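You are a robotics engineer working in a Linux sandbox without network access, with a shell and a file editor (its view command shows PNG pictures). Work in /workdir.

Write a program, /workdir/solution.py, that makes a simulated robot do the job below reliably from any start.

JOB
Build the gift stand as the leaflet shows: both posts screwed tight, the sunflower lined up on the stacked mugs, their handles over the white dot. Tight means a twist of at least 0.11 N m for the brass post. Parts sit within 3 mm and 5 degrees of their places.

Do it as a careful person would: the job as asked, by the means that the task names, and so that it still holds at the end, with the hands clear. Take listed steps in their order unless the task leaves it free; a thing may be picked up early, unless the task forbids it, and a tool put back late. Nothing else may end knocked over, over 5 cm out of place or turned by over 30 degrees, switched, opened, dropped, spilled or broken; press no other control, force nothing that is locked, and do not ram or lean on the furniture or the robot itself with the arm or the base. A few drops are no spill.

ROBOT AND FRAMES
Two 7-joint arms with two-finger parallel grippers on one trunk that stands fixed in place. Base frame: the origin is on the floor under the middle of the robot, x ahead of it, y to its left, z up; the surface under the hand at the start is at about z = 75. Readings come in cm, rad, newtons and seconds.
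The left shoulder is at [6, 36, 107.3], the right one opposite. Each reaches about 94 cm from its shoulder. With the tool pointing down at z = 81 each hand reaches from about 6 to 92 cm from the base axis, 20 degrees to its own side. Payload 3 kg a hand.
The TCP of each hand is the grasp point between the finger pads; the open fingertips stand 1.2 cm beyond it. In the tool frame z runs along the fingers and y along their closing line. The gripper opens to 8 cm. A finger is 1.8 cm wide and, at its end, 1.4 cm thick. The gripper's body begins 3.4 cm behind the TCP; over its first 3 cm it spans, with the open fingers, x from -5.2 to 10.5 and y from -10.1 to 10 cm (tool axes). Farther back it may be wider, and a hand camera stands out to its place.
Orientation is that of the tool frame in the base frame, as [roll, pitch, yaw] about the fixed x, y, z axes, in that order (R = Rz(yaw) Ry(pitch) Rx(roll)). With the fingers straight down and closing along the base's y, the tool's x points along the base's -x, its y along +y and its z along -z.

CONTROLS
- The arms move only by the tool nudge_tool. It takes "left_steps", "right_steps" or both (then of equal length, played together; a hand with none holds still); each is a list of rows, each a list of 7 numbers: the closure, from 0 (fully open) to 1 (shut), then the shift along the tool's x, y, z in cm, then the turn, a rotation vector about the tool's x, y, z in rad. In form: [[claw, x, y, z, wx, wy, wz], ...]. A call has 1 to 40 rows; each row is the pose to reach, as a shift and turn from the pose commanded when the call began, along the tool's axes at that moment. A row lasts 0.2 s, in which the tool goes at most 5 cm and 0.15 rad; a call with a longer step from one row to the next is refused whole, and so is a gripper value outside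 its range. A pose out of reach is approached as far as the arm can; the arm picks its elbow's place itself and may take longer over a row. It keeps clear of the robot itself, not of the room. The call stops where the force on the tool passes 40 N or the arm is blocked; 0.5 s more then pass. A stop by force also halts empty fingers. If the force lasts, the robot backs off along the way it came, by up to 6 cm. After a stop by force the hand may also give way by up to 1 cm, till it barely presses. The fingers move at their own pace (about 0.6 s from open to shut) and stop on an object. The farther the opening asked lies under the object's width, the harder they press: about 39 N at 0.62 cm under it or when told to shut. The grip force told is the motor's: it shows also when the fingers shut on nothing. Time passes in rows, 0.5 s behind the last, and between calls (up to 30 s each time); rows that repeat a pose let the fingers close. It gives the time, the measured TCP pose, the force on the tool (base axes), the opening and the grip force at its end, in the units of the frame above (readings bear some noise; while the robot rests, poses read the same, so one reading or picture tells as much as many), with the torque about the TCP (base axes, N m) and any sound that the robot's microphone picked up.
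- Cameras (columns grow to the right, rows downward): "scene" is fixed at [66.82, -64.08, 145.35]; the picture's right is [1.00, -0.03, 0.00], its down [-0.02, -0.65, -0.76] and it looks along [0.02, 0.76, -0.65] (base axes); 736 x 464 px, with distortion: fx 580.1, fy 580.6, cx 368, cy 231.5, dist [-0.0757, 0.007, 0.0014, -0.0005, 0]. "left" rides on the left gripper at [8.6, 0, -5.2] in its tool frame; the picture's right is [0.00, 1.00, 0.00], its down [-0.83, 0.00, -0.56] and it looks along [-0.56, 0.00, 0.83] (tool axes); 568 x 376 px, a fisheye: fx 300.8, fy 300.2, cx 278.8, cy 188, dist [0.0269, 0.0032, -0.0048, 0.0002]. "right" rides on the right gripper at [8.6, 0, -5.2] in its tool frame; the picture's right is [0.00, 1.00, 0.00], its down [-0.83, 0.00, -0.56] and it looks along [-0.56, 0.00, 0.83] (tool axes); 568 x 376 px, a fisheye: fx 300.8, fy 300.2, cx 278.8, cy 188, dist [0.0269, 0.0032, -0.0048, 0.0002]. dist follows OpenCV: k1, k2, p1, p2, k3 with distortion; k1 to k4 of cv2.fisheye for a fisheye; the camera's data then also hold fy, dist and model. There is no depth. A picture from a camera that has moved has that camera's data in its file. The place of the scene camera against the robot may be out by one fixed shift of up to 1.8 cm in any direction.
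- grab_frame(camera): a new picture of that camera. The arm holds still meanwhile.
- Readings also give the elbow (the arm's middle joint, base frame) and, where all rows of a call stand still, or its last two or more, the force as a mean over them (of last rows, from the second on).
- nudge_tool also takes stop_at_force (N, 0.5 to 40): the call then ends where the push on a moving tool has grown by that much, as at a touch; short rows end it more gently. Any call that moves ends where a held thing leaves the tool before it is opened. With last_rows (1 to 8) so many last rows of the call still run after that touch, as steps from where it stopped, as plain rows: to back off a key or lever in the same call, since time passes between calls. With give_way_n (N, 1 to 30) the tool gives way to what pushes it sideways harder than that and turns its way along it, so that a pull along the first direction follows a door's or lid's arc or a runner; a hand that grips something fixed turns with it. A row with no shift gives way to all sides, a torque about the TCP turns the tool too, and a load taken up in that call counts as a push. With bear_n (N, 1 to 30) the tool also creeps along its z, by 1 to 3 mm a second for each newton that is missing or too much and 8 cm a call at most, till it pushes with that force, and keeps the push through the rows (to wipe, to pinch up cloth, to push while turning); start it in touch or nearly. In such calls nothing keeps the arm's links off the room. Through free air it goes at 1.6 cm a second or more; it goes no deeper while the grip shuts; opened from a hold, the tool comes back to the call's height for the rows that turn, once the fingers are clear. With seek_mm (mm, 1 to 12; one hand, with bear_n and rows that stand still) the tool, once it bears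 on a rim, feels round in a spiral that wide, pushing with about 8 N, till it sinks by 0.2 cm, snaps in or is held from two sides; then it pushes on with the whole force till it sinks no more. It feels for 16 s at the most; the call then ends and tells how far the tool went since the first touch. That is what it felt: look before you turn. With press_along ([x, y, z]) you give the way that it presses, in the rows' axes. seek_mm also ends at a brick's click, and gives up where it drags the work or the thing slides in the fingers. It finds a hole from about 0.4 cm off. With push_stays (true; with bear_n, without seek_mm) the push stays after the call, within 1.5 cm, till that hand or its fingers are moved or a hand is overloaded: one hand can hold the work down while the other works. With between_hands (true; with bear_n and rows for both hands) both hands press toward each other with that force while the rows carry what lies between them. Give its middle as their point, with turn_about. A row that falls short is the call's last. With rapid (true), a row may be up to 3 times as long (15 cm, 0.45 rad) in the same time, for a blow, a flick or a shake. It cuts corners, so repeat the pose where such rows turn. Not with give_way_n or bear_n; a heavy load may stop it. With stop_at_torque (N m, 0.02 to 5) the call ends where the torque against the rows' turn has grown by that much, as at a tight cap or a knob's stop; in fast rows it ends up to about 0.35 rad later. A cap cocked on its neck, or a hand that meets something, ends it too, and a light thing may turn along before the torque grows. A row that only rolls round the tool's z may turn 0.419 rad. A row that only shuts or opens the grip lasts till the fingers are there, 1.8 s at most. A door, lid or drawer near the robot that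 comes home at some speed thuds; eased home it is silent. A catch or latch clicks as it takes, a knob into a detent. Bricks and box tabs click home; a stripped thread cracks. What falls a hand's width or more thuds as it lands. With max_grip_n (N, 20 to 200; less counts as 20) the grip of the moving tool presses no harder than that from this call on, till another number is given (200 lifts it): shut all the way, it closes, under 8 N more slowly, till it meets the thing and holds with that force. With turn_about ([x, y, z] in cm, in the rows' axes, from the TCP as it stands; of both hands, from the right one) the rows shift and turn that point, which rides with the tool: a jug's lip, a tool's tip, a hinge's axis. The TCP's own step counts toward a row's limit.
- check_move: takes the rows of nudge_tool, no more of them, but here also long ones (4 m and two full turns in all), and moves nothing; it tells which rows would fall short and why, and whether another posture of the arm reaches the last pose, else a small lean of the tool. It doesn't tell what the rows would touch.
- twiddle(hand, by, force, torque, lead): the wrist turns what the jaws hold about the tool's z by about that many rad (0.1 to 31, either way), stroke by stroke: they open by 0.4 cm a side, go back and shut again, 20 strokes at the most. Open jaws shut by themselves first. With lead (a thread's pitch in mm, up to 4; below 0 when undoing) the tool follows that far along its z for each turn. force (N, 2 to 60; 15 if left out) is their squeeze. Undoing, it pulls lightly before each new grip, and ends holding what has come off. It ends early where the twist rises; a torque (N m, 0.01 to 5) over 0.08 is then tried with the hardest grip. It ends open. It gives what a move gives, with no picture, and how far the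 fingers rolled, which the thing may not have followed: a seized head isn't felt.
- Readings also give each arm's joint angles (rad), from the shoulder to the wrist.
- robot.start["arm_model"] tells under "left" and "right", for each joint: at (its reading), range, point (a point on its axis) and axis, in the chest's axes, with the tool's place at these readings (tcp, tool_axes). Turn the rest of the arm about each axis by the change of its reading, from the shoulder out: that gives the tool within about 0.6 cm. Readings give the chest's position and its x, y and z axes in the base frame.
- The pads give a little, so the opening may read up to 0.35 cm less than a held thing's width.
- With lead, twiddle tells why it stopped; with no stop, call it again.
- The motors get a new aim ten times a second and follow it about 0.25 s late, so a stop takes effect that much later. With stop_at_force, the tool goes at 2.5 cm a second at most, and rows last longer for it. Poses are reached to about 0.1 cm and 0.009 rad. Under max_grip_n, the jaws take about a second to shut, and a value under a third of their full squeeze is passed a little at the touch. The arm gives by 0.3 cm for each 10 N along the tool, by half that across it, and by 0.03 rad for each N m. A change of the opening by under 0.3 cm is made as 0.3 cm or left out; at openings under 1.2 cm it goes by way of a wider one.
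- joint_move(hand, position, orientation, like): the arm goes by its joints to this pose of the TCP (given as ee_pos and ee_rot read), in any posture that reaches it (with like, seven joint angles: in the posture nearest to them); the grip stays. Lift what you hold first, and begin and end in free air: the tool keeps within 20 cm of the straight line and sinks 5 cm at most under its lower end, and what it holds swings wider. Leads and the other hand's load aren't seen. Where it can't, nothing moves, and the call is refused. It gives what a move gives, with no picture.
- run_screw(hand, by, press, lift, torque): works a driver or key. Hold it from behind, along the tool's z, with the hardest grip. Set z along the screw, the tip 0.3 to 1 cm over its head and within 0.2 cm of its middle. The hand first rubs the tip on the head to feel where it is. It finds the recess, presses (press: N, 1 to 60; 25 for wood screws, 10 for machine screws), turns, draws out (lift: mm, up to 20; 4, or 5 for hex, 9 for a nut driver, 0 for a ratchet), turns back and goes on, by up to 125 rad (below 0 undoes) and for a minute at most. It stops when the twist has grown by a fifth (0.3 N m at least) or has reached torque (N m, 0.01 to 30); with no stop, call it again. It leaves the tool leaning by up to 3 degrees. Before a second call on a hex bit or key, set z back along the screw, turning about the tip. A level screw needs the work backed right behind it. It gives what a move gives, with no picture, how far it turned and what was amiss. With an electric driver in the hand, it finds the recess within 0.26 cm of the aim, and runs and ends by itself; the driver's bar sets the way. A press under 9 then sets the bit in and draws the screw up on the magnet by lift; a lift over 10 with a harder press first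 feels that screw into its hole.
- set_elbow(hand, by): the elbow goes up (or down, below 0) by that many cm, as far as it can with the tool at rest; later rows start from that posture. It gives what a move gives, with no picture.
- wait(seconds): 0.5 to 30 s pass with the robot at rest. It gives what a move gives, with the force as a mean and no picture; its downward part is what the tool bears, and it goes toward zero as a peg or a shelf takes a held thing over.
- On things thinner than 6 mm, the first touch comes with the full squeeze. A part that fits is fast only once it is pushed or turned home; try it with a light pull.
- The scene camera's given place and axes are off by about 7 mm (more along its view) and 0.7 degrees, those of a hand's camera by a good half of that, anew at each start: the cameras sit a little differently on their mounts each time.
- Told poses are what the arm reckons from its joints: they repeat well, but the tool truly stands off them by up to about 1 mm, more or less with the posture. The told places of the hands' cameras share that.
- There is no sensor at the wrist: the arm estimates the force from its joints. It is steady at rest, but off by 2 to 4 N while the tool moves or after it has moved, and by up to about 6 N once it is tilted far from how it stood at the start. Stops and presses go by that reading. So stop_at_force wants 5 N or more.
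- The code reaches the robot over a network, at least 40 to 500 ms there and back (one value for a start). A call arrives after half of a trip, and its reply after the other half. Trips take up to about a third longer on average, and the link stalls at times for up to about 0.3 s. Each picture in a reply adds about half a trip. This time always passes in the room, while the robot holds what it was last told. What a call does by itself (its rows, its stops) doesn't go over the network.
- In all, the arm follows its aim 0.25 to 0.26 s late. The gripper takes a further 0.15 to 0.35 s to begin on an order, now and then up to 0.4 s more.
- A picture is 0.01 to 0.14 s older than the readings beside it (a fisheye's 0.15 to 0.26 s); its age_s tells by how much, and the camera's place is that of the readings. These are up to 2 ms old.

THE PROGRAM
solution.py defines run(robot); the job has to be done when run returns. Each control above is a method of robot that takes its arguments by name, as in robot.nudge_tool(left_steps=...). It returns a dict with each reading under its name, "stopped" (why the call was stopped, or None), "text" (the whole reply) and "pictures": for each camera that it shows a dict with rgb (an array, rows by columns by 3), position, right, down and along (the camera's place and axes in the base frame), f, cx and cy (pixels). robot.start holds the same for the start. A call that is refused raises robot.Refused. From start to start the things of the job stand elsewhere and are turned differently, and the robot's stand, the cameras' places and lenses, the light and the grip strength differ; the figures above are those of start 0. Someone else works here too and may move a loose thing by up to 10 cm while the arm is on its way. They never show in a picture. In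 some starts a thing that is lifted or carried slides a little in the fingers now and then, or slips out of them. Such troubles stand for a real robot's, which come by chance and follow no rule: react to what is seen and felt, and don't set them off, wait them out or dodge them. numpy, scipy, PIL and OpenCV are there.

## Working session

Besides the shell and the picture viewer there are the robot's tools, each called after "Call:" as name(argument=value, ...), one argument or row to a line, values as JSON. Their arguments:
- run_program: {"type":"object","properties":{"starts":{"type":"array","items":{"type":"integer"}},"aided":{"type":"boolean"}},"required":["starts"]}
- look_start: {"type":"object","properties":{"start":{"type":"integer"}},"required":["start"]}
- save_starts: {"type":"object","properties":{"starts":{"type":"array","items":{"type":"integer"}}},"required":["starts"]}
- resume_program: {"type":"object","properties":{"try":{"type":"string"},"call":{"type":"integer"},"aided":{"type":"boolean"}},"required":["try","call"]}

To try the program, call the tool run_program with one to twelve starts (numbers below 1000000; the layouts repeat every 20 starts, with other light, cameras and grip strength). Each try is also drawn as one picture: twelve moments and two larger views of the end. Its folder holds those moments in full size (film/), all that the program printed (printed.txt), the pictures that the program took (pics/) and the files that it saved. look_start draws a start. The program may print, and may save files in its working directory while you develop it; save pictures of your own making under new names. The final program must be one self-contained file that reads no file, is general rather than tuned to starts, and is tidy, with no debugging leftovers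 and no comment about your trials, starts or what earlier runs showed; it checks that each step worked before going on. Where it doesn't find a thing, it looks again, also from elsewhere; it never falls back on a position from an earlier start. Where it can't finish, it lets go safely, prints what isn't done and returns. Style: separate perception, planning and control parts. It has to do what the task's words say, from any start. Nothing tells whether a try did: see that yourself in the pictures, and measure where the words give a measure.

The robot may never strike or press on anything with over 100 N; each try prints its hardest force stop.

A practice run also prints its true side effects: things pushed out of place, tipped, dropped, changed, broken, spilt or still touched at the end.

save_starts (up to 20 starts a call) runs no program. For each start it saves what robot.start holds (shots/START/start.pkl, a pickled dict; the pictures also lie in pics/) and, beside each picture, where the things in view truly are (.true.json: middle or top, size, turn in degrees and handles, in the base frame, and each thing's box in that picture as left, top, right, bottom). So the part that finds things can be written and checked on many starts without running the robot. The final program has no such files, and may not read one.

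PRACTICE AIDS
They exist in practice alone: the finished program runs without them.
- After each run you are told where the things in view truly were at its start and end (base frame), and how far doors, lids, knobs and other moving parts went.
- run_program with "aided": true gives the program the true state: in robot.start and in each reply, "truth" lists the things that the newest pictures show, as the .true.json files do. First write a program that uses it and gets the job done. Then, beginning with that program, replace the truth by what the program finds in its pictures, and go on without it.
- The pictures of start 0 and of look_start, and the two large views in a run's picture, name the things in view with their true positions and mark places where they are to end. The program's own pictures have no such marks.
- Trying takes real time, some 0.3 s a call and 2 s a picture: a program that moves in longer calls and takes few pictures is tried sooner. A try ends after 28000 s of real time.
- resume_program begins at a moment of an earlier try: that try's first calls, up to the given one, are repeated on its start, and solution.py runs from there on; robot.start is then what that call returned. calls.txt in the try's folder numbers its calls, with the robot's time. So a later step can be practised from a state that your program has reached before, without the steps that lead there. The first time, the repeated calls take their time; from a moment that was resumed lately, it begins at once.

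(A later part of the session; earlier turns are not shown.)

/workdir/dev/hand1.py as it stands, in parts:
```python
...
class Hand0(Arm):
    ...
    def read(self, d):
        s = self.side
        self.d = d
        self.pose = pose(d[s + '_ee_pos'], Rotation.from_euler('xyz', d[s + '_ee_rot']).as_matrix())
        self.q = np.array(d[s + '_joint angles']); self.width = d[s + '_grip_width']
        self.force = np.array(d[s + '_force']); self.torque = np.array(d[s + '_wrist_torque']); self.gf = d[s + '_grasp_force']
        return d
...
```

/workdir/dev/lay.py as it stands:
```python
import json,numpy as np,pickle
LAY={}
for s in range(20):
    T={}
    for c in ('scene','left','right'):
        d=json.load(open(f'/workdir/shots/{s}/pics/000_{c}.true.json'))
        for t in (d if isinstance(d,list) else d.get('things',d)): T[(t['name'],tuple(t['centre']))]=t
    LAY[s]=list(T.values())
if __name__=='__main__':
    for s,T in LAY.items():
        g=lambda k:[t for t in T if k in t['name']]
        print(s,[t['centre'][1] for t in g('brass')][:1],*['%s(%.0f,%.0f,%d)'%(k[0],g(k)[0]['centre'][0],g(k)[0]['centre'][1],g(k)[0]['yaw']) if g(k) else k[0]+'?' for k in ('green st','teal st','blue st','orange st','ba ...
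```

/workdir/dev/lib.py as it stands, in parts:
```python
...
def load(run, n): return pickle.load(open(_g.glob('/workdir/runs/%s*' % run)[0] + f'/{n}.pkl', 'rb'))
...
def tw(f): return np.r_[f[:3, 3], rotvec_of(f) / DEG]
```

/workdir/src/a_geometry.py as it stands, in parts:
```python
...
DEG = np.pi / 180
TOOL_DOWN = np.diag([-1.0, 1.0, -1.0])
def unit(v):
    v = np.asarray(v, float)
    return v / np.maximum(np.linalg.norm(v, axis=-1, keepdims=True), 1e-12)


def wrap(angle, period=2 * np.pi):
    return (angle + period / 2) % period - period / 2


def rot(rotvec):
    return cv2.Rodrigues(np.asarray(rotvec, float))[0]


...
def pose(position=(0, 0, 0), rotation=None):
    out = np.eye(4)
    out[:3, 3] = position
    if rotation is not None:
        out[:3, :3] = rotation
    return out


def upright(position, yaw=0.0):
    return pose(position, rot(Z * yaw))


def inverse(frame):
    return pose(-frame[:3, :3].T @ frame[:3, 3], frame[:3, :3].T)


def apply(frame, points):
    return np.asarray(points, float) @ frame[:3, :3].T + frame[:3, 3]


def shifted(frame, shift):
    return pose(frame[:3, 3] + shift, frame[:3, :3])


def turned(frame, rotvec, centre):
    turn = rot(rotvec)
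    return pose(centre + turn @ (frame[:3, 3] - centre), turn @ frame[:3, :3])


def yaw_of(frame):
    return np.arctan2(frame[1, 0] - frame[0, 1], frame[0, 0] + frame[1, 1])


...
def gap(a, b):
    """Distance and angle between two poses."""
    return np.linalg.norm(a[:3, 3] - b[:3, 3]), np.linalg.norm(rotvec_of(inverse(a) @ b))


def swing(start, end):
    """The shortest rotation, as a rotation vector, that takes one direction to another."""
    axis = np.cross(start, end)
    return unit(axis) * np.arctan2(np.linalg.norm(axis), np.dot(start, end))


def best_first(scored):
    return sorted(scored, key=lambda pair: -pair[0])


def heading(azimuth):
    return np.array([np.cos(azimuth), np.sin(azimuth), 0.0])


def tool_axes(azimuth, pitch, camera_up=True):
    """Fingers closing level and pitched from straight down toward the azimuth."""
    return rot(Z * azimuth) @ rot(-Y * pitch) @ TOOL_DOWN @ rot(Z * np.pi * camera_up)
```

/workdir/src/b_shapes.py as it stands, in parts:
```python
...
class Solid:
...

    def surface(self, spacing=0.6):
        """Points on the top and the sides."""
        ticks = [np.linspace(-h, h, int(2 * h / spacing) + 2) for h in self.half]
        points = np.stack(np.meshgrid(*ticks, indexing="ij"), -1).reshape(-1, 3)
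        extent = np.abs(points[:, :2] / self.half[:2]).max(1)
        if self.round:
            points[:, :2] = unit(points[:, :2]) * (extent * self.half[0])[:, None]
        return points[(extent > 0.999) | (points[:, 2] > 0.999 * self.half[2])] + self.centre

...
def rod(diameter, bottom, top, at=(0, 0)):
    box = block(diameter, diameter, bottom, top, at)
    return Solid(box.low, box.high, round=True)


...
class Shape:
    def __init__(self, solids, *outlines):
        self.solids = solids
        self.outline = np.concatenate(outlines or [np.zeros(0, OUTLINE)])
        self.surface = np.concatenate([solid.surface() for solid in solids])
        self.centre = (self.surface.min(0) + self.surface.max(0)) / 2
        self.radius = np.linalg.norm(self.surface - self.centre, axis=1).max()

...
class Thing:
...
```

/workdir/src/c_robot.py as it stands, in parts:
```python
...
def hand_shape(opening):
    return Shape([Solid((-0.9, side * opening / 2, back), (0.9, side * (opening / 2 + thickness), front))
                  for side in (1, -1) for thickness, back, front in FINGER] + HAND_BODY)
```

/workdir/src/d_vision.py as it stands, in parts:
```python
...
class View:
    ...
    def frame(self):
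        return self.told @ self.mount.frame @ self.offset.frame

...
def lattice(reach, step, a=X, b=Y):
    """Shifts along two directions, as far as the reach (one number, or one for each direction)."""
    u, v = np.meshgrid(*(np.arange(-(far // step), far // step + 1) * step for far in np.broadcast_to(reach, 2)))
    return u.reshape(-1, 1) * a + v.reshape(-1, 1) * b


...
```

View /workdir/v/a.png

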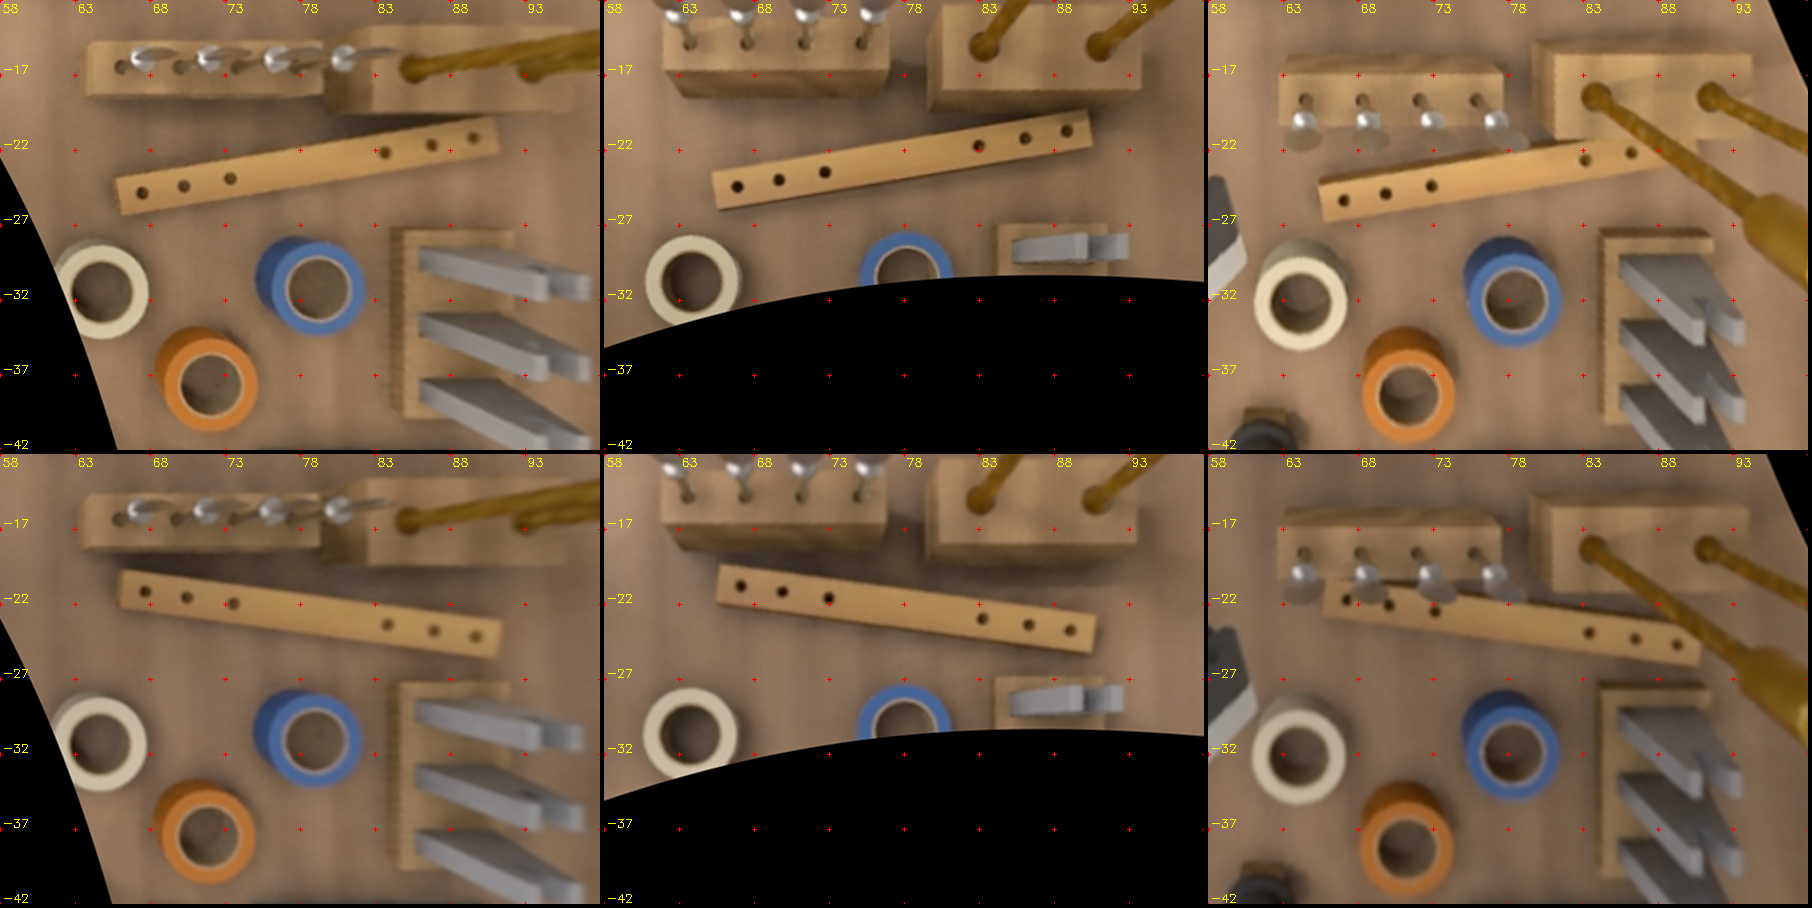

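```bash
cd /workdir; cat > src/f_arm.py <<'E'


# ======================================================================================
# Planning: what the arms reach, and ways that keep clear of things
# ======================================================================================

UPPER_ARM, FOREARM, FOREARM_SKEW = 32.66, 39.28, 12.1 * DEG
FLANGE_BACK, WRIST_OFFSET, LINK_RADIUS = 20.7, 8.8, 6.0
ROLL_MIDDLE, ROLL_RANGE = 45 * DEG, 164 * DEG
TRAVEL_CLEARANCE = 1.5


@dataclass
class Posture:
    """An arm's posture with the elbow up. Its ease is 1 well within the arm's limits and 0 at one."""
    flange: np.ndarray
    wrist: np.ndarray
    elbow: np.ndarray
    roll: np.ndarray
    ease: np.ndarray


@dataclass(frozen=True)
class Arm:
    """Rolls count about the tool's z, toward the side on which the last joint has more travel."""
    side: str
    sign: int

    @property
    def shoulder(self):
        return np.array([6, 36 * self.sign, 107.3])

    def posture(self, tools):
        fingers = tools[..., :3, 2]
        flange = tools[..., :3, 3] - FLANGE_BACK * fingers
        forearm = unit(flange - self.shoulder) - 0.2 * Z
        for _ in range(4):
            outward = unit(forearm - dot(forearm, fingers)[..., None] * fingers)
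            wrist = flange - WRIST_OFFSET * outward
            stretch, ahead = np.linalg.norm(wrist - self.shoulder, axis=-1), unit(wrist - self.shoulder)
            up = unit(Z - ahead[..., 2:] * ahead)
            cosine = (stretch ** 2 + FOREARM ** 2 - UPPER_ARM ** 2) / (2 * stretch * FOREARM)
            rise = np.arccos(np.minimum(cosine, 1))[..., None]
            forearm = ahead * np.cos(rise + FOREARM_SKEW) - up * np.sin(rise + FOREARM_SKEW)
        elbow = wrist - FOREARM * (ahead * np.cos(rise) - up * np.sin(rise))
        roll = np.arctan2(dot(outward, tools[..., :3, 1]), -dot(outward, tools[..., :3, 0]))
        roll = wrap(self.sign * roll - ROLL_MIDDLE)
        bend = np.arccos(np.clip(dot(forearm, fingers), -1, 1))
        ease = np.minimum.reduce([(UPPER_ARM + FOREARM - stretch) / 2.5, (ROLL_RANGE - np.abs(roll)) / 0.4,
                                  (bend - 0.1) / 0.45, np.ones_like(bend)])
        return Posture(flange, wrist, elbow, roll + ROLL_MIDDLE, ease)

    def parts(self, tool, opening):
        """The hand and the links behind it, as things."""
        posture = self.posture(tool)
        links = [(posture.flange, posture.wrist), (posture.wrist, posture.elbow)]
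        return [Thing("arm", hand_shape(round(opening, 1)), tool),
                *(Thing("arm", shape, pose(start, rot(swing(Z, end - start))))
                  for shape, (start, end) in zip(LINKS, links))]

    def unrolled(self, position, lean):
        azimuth = np.arctan2(*(position - self.shoulder)[1::-1])
        return rot([*lean, 0]) @ rot(Z * azimuth) @ TOOL_DOWN

    def coordinates(self, tool):
        """Position, lean and roll: straight lines in these keep the last joint within its travel."""
        lean = swing(-Z, tool[:3, 2])[:2]
        roll = self.sign * yaw_of(self.unrolled(tool[:3, 3], lean).T @ tool[:3, :3])
        joint = self.posture(tool).roll
        return np.r_[tool[:3, 3], lean, joint + wrap(roll - joint)]

    def leg(self, start, end, step, turn):
        """Poses from one (left out) to another, no further apart than a step and a turn."""
        first, last = self.coordinates(start), self.coordinates(end)
        count = max(1, int(np.ceil(gap(start, end)[0] / step)))
        while True:
            poses = [pose(at[:3], self.unrolled(at[:3], at[3:5]) @ rot(Z * self.sign * at[5]))
                     for at in np.linspace(first, last, count + 1)]
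            widest = max(gap(a, b)[1] for a, b in zip(poses, poses[1:]))
            if widest <= turn:
                return poses[1:]
            count = int(count * widest / turn) + 1


ARMS = [Arm("left", 1), Arm("right", -1)]
LINKS = [Shape([rod(2 * LINK_RADIUS - 1, -4, WRIST_OFFSET + 4)]), Shape([rod(2 * LINK_RADIUS, -4, FOREARM)])]


class Room:
    """The table's height and the things on it that the arms must keep clear of."""

    def __init__(self, table, things):
        self.table, self.things = table, list(things)
        self.points = np.concatenate([thing.surface() for thing in self.things] or [np.zeros((0, 3))])

    def plus(self, *things):
        return Room(self.table, [*self.things, *things])

    def distance(self, thing, most=2.0):
        """How far a thing is from the others, up to most; below 0 where they overlap."""
        local = apply(inverse(thing.frame), self.points)
        near = (np.abs(local - thing.shape.centre) < thing.shape.half + most).all(1)
        return thing.shape.distance(local[near]).min(initial=most)

    def clearance(self, arm, tool, opening, load=None):
        """How far an arm, and a load given in its tool's frame, are from the table and the things."""
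        parts = arm.parts(tool, opening) + ([load.at(tool @ load.frame)] if load else [])
        lowest = min(apply(part.frame, part.shape.corners)[:, 2].min() for part in parts)
        return min(3 * (lowest - self.table), *(self.distance(part) for part in parts))


def detours(arm, tool):
    back = unit((arm.shoulder - tool[:3, 3]) * (1, 1, 0))
    return [shifted(tool, back * far + Z * high) for far in (0, 7, 15) for high in (0, 4, 9, 15, 22)]


def routes(room, arm, start, end, opening, load=None):
    """Yields lists of waypoints from one tool pose to another, the shortest clear one first."""
    ends = [(tool, room.clearance(arm, tool, opening, load)) for tool in (start, end)]
    nodes = detours(arm, start) + detours(arm, end)
    last = len(nodes) // 2

    def passable(tool, share):
        need = min(TRAVEL_CLEARANCE, *(have - 0.25 + 0.1 * gap(tool, at)[0] for at, have in ends))
        return (arm.posture(tool).ease > -0.25
                and room.clearance(arm, tool, opening, load) > min(need, share * need))

    @lru_cache(None)
    def clear(first, second, share):
        return first == second or all(passable(tool, share)
                                      for tool in arm.leg(nodes[first], nodes[second], 1.5, 0.12)[::-1])

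    def length(chain):
        return sum(gap(nodes[a], nodes[b])[0] + (a != b) for a, b in zip(chain, chain[1:]))

    chains = sorted(((0, out, back, last) for out in range(last) for back in range(last, len(nodes))), key=length)
    for share in (1.0, 0.4):
        for _, out, back, _ in chains:
            if clear(0, out, share) and clear(back, last, share) and clear(out, back, share):
                yield [nodes[index] for index in dict.fromkeys((out, back, last)) if index]
E
cat > src/g_plan.py <<'E'


# ======================================================================================
# Planning: grasps, and transfers of a part from one place to another
# ======================================================================================

PAD_MIDDLE = 0.25
STAND_OFF = 5.0


@dataclass(eq=False)
class Grasp:
    """The tool's pose in a part's frame, the part's width there, and the opening to come with."""
    tool: np.ndarray
    width: float
    opening: float
    merit: float


def grasp(point, azimuth, pitch, camera_up, width, opening, merit):
    axes = tool_axes(azimuth * DEG, pitch * DEG, camera_up)
    return Grasp(pose(point - PAD_MIDDLE * axes[:, 2], axes), width, opening, merit)


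def turns_about_z(count):
    return [upright((0, 0, 0), 2 * np.pi * index / count) for index in range(count)]


@dataclass
class Handling:
    """How a kind of part is held, which of its poses look alike, and how far it is lifted off its place."""
    grasps: list
    symmetries: list
    lift: float


def bar_grasp(y, azimuth, pitch, camera_up, tip_height, opening):
    height = tip_height + (1.2 - PAD_MIDDLE) * np.cos(pitch * DEG) + 0.9 * np.sin(pitch * DEG)
    merit = -0.03 * abs(y) - tip_height / 2 - (0.01 if camera_up else 0.02) * abs(pitch - 30 * camera_up)
    return grasp((0, y, height), azimuth, pitch, camera_up, 2.4, opening, merit)


HANDLING = {
    POST: Handling([grasp((0, 0, 17.7), 0, pitch, True, 2.1, 4.5, -0.01 * abs(pitch - 35))
                    for pitch in (25, 35, 45, 55)], turns_about_z(24), 5.0),
    MUG: Handling([grasp((0, 0, 3.9), azimuth + flip, pitch, up, 5.5, 7.8, -0.01 * abs(pitch - (40 if up else 15)))
                   for azimuth in range(-60, 61, 10) for flip in (0, 180)
                   for up, pitches in ((True, (0, 15, 30, 42, 52)), (False, (10, 20, 30))) for pitch in pitches],
                  turns_about_z(1), 2.0),
    COASTER: Handling([grasp((x, 0, 6.0), 0, pitch, True, 0.5, 1.6, -0.01 * abs(pitch - 35) - 0.05 * abs(x))
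                       for x in (0, -1.2, -2.4) for pitch in (15, 25, 35, 45, 55)], turns_about_z(2), 2.5),
    BAR: Handling([bar_grasp(y, -90, pitch, up, *fingers) for y in np.arange(-11, 11.1, 0.5)
                   for up, pitches in ((True, (0, 15, 30, 40)), (False, (0, 10, 20))) for pitch in pitches
                   for fingers in ((0.2, 4.0), (0.3, 2.9))], turns_about_z(2), 2.5),
    SPOON: Handling([grasp((0, 0, 9.2), 0, pitch, True, 0.4, 1.4, -0.01 * abs(pitch - 40))
                     for pitch in (30, 40, 50)], turns_about_z(2), 5.0)}


@dataclass
class Access:
    """A way for an arm to get at a part in a pose: the grasp, and the shift from it to the stand-off."""
    arm: Arm
    grasp: Grasp
    frame: np.ndarray
    retreat: np.ndarray
    score: float

    @property
    def tool(self):
        return self.frame @ self.grasp.tool


@dataclass
class Site:
    """Poses that are equally good for a part, each with a merit, and the lift that frees it from them."""
    part: Thing
    frames: list
    lift: float
    merits: tuple = (0.0,)

    def variants(self):
        symmetries = HANDLING[self.part.shape].symmetries
        return (np.array([frame @ turn for frame in self.frames for turn in symmetries]),
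                np.repeat(self.merits, len(symmetries)))


def site_of(part):
    return Site(part, [part.frame], HANDLING[part.shape].lift)


def ease_at(arm, frames, grasps, lift):
    """For each grasp and frame: the arm's ease at the grasp and with the part lifted."""
    tools = frames[None] @ np.array([one.tool for one in grasps])[:, None]
    return np.minimum(arm.posture(tools).ease, arm.posture(pose(lift * Z) @ tools).ease)


def access(room, filled, arm, one, frame, lift, score):
    """The access with the best retreat, or None. The filled room also holds the part itself."""
    tool = frame @ one.tool
    least = filled.clearance(arm, tool, one.opening)
    for rise in np.linspace(lift, 0, 3, endpoint=False):
        least = least if least < 0.1 else min(least, room.clearance(arm, shifted(tool, rise * Z), one.width))
    best = (0.1, None)
    for way in (-tool[:3, 2], Z, unit(-tool[:3, 2] * (1, 1, 0) + 0.2 * Z)):
        if best[0] < min(least, 0.8) - 0.05 and arm.posture(shifted(tool, STAND_OFF * way)).ease > 0:
            have = min(least, *(filled.clearance(arm, shifted(tool, far * way), one.opening)
                                for far in (0.7, 1.5, 3, STAND_OFF)))
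            best = (have, STAND_OFF * way) if have > best[0] + 0.02 else best
    return None if best[1] is None else Access(arm, one, frame, best[1], score + 1.5 * min(best[0] / 0.8, 1))


def accesses(room, site, keys=None):
    """The best access to a site for each (arm, grasp) that has one."""
    frames, merits = site.variants()
    grasps, found = HANDLING[site.part.shape].grasps, {}
    filled = room.plus(site.part.at(site.frames[0]))
    for arm in ARMS:
        for one, ease in zip(grasps, ease_at(arm, frames, grasps, site.lift)):
            if keys is not None and (arm, one) not in keys:
                continue
            scores, best = np.sqrt(np.maximum(ease, 0)) + merits + one.merit, None
            for index in np.argsort(-scores):
                if ease[index] > 0 and (best is None or best.score < scores[index] + 1.4):
                    new = access(room, filled, arm, one, frames[index], site.lift, scores[index])
                    best = new if new and (best is None or new.score > best.score) else best
            if best:
                found[arm, one] = best
    return found


def transfers(picks, puts):
    """The ways to carry a part between two sites with one grasp, as (score, pick, put), the best first."""
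    return best_first([(0.7 * min(picks[key].score, put.score) + 0.15 * (picks[key].score + put.score),
                        picks[key], put) for key, put in puts.items() if key in picks])


def free_spots(room, part, area):
    """Upright poses on the table, within the area that the kit covers and clear of all things."""
    centre = np.r_[area.mean(0), room.table]
    for position in centre + lattice(np.ptp(area, axis=0) * 0.7, 2.5):
        if depth_in(area, position) > 3 and np.linalg.norm(room.points - position, axis=1).min() > 3:
            for turn in turns_about_z(24 // len(HANDLING[part.shape].symmetries) * 1):
                yield pose(position) @ turn


def depth_in(area, point):
    return cv2.pointPolygonTest(area, tuple(map(float, point[:2])), True)


def stopovers(room, later_room, part, picks, puts, area):
    """Yields transfers to a free spot from which, in the later room, the part can go on to its goal."""
    spots = np.array(list(free_spots(room, part, area)))
    frames = spots[:, None] @ np.array(HANDLING[part.shape].symmetries)
    hopes = []
    for ends in (picks, puts):
        best = sorted(ends.values(), key=lambda end: -end.score)[:60]
        ease = [ease_at(end.arm, frames.reshape(-1, 4, 4), [end.grasp], 2).reshape(len(spots), -1).max(1)
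                for end in best]
        hopes.append(np.array([np.where(some > 0, np.minimum(end.score, 1.5 + some), -9)
                               for end, some in zip(best, ease)]))
    for index in np.argsort(-np.minimum(hopes[0].max(0), hopes[1].max(0)))[:300]:
        spot = part.at(spots[index])
        if later_room.distance(spot, 3) < 2.5 or min(depth_in(area, p) for p in apply(spot.frame, part.shape.corners)) < -3:
            continue
        site = Site(part, [spot.frame], 2.0)
        onward = transfers(accesses(later_room, site, puts), puts)
        there = transfers(picks, accesses(room, site, picks)) if onward else []
        if there:
            yield min(there[0][0], onward[0][0]), *there[0][1:]
E
python3 - <<'E'
s=open('/workdir/src/a_geometry.py').read()
s=s.replace('''def wrap(''','''def dot(a, b):
    return np.sum(a * b, axis=-1)


def wrap(''').replace('''key=lambda pair: -pair[0])''','''key=lambda entry: -entry[0])''')
open('/workdir/src/a_geometry.py','w').write(s)
s=open('/workdir/src/b_shapes.py').read()
s=s.replace('''        self.centre = (self.surface.min(0) + self.surface.max(0)) / 2
''','''        self.corners = np.concatenate([solid.corners() for solid in solids])
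        self.centre, self.half = (self.corners.min(0) + self.corners.max(0)) / 2, np.ptp(self.corners, axis=0) / 2
''').replace('''    def surface(self, spacing=0.6):''','''    def corners(self):
        angles = np.arange(16) * np.pi / 8
        around = np.c_[np.cos(angles), np.sin(angles)] if self.round else itertools.product((-1, 1), repeat=2)
        return self.centre + self.half * [(*xy, z) for xy in around for z in (-1, 1)]

    def surface(self, spacing=0.6):''')
open('/workdir/src/b_shapes.py','w').write(s)
E
cat > dev/dry.py <<'E'
from lib import *
from lay import LAY
def world(st):
    T=LAY[st]; g=lambda k:[t for t in T if k in t['name']]; s=g('brass')[0]['centre'][1]+17; W={}
    def add(n,sh,f): W[n]=Thing(n,sh,f)
    add('base',BASE,upright((81.9,3.5+s,77))); add('rest',BAR_REST,upright((71.75,3.5+s,75)))
    for (n,(sh,pn,ps,pl)),p in zip(RACKS.items(),((85.2,-17),(69.85,-17),(63.2,-4.03))):
        add(n,sh,upright((p[0],p[1]+s,75)))
        for i,q in enumerate(pl): add('%s %d'%(pn,i+1),ps,W[n].frame@pose(q))
    for n in MUG_HUES:
        t=g(n.split()[0]+' st')[0]; add(n,MUG,upright(np.r_[t['centre'][:2],75]-.85*heading(t['yaw']*DEG),t['yaw']*DEG))
    t=g('bamboo')[0]; add('bar',BAR,upright(np.r_[t['centre'][:2],t['foot_top_z'][0]],(t['yaw']+90)*DEG))
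    return W
def desc(a):
    R=a.tool[:3,:3]; f=R[:,2]; up=R[:,0]@(unit(f*[1,1,0]) if np.hypot(*f[:2])>.05 else X)>0
    return '%s az%.0f p%.0f%s %.1f'%(a.arm.side[0],np.arctan2(*(f if np.hypot(*f[:2])>.05 else R[:,0])[1::-1])/DEG,np.arccos(-f[2])/DEG,'U' if up else 'D',a.score)
if __name__=='__main__':
  for st in map(int,sys.argv[1:]):
    W=world(st); B=W['base'].frame; t0=time.time(); out=[]
    area=cv2.convexHull(np.concatenate([t.surface() for t in W.values()])[:,:2].astype(np.float32))[:,0]
    room=lambda n,*more:Room(75,[t for k,t in W.items() if k!=n]+list(more))
    def group(names,goals,lift,tilts=(0,),extra=(),only_stage=False):
        names=list(names); goals=list(goals)
        while names:
            sh=W[names[0]]; mk=lambda g:Site(sh,[turned(g,Y*a*DEG,g[:3,3]) for a in tilts],lift,[-abs(a)*.06 for a in tilts])
            P={n:accesses(room(n),site_of(W[n])) for n in names}
            G=[accesses(room(names[0] if len(names)==1 else None,*extra),mk(g)) for g in goals]
            best=[max(((tr[0],n,i,tr) for n in names for tr in transfers(P[n],G[i])[:1]),default=(-9,names[0],i,None),key=lambda x:x[0]) for i in range(len(goals))]
            sc,n,i,tr=min(best,key=lambda x:x[0])
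            if only_stage:
                later=transfers(accesses(room(n,*extra),site_of(W[n])),G[i])
                if later and later[0][0]>1.2: return
                sc=-9
            if sc<1.3 and P[n] and G[i]:
                so=best_first(list(itertools.islice(stopovers(room(n),room(n,*extra),W[n],P[n],G[i],area),3)))
                if so and so[0][0]>sc+.3:
                    W[n].frame=so[0][2].frame; out.append('%s STAGE[%s > %s @%s]'%(n,desc(so[0][1]),desc(so[0][2]),tw(W[n].frame)[[0,1,5]].round()))
                    if only_stage: return
                    continue
            if sc<-8: out.append('%s FAIL(%d,%d)'%(n,len(P[n]),len(G[i])))
            else: out.append('%s[%s > %s]'%(n,desc(tr[1]),desc(tr[2])))
            if only_stage: return
            W[n].frame=goals.pop(i); names.remove(n)
    group(['post 1','post 2'],[B@pose((*p,0)) for p in STUDS],2)
    for k,n in enumerate(MUG_HUES): group([n],[B@upright((*RECESS,-.3+4.6*k),-np.pi/2)],1.5)
    CG=[B@pose((*p,-.9)) for p in SLOTS]; BG=[B@pose((3.6,0,19.1))]
    group(['bar'],BG,2.5,(0,-3,-6),[Thing('c',COASTER,g) for g in CG],True)
    group(['coaster %d'%i for i in (1,2,3,4)],CG,2)
    group(['bar'],BG,2.5,(0,-3,-6))
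    group(['spoon %d'%i for i in (1,2,3,4)],[B@pose((3.6,y,20.3-7.3)) for y in SPOON_HOLES],8.2)
    print(st,round(time.time()-t0),'; '.join(out).replace(' mug','').replace('coaster ','c').replace('spoon ','s'))
E
timeout 550 ./py dev/dry.py 0 > /tmp/o0 2>&1 & timeout 550 ./py dev/dry.py 7 > /tmp/o1 2>&1; wait; cat /tmp/o0 /tmp/o1
```

```text
0 133 post 1[r az75 p45U 2.4 > r az15 p45U 2.1]; post 2[r az-30 p35U 2.5 > r az0 p35U 2.5]; green[l az-131 p20D 2.1 > l az-30 p20D 2.1]; teal[l az40 p20D 2.0 > l az30 p20D 1.9]; blue STAGE[l az-5 p20D 2.5 > l az-90 p20D 2.5 @[ 83.  25. -60.]]; blue[l az70 p42U 2.3 > l az40 p42U 2.3]; orange[l az-103 p20D 2.5 > l az-80 p20D 2.3]; c1 FAIL(22,0); c2 FAIL(22,0); c3 STAGE[r az180 p35U 1.5 > r az-30 p35U 2.0 @[ 63.   7. -30.]]; c3[r az-30 p45U 1.8 > r az0 p45U 1.6]; c4 FAIL(30,0); bar[l az-90 p40U 2.0 > l az-86 p40U 1.3]; s1[r az180 p30U 1.4 > r az0 p30U 1.4]; s2 FAIL(6,0); s3[l az0 p30U 1.4 > l az0 p30U 1.4]; s4 FAIL(6,0)
7 146 post 1[l az0 p35U 2.5 > l az45 p35U 2.5]; post 2[r az-15 p45U 2.4 > r az15 p45U 2.1]; green[l az-91 p0D 2.1 > l az90 p0D 2.1]; teal[l az-72 p42U 2.5 > l az-40 p42U 2.1]; blue STAGE[l az-33 p42U 2.3 > l az-130 p42U 2.5 @[64. 22. 60.]]; blue[l az50 p10D 2.3 > l az-100 p10D 2.5]; orange[l az-171 p10D 2.5 > l az-100 p10D 2.5]; c1 FAIL(22,0); c2 FAIL(22,0); c3[l az0 p55U 1.2 > l az0 p55U 1.2]; c4 FAIL(30,0); bar[l az-91 p30U 2.1 > l az-85 p30U 1.5]; s1[l az0 p40U 1.3 > l az0 p40U 1.4]; s2 FAIL(6,0); s4[l az0 p30U 1.3 > l az0 p30U 1.3]; s3 FAIL(6,0)
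```

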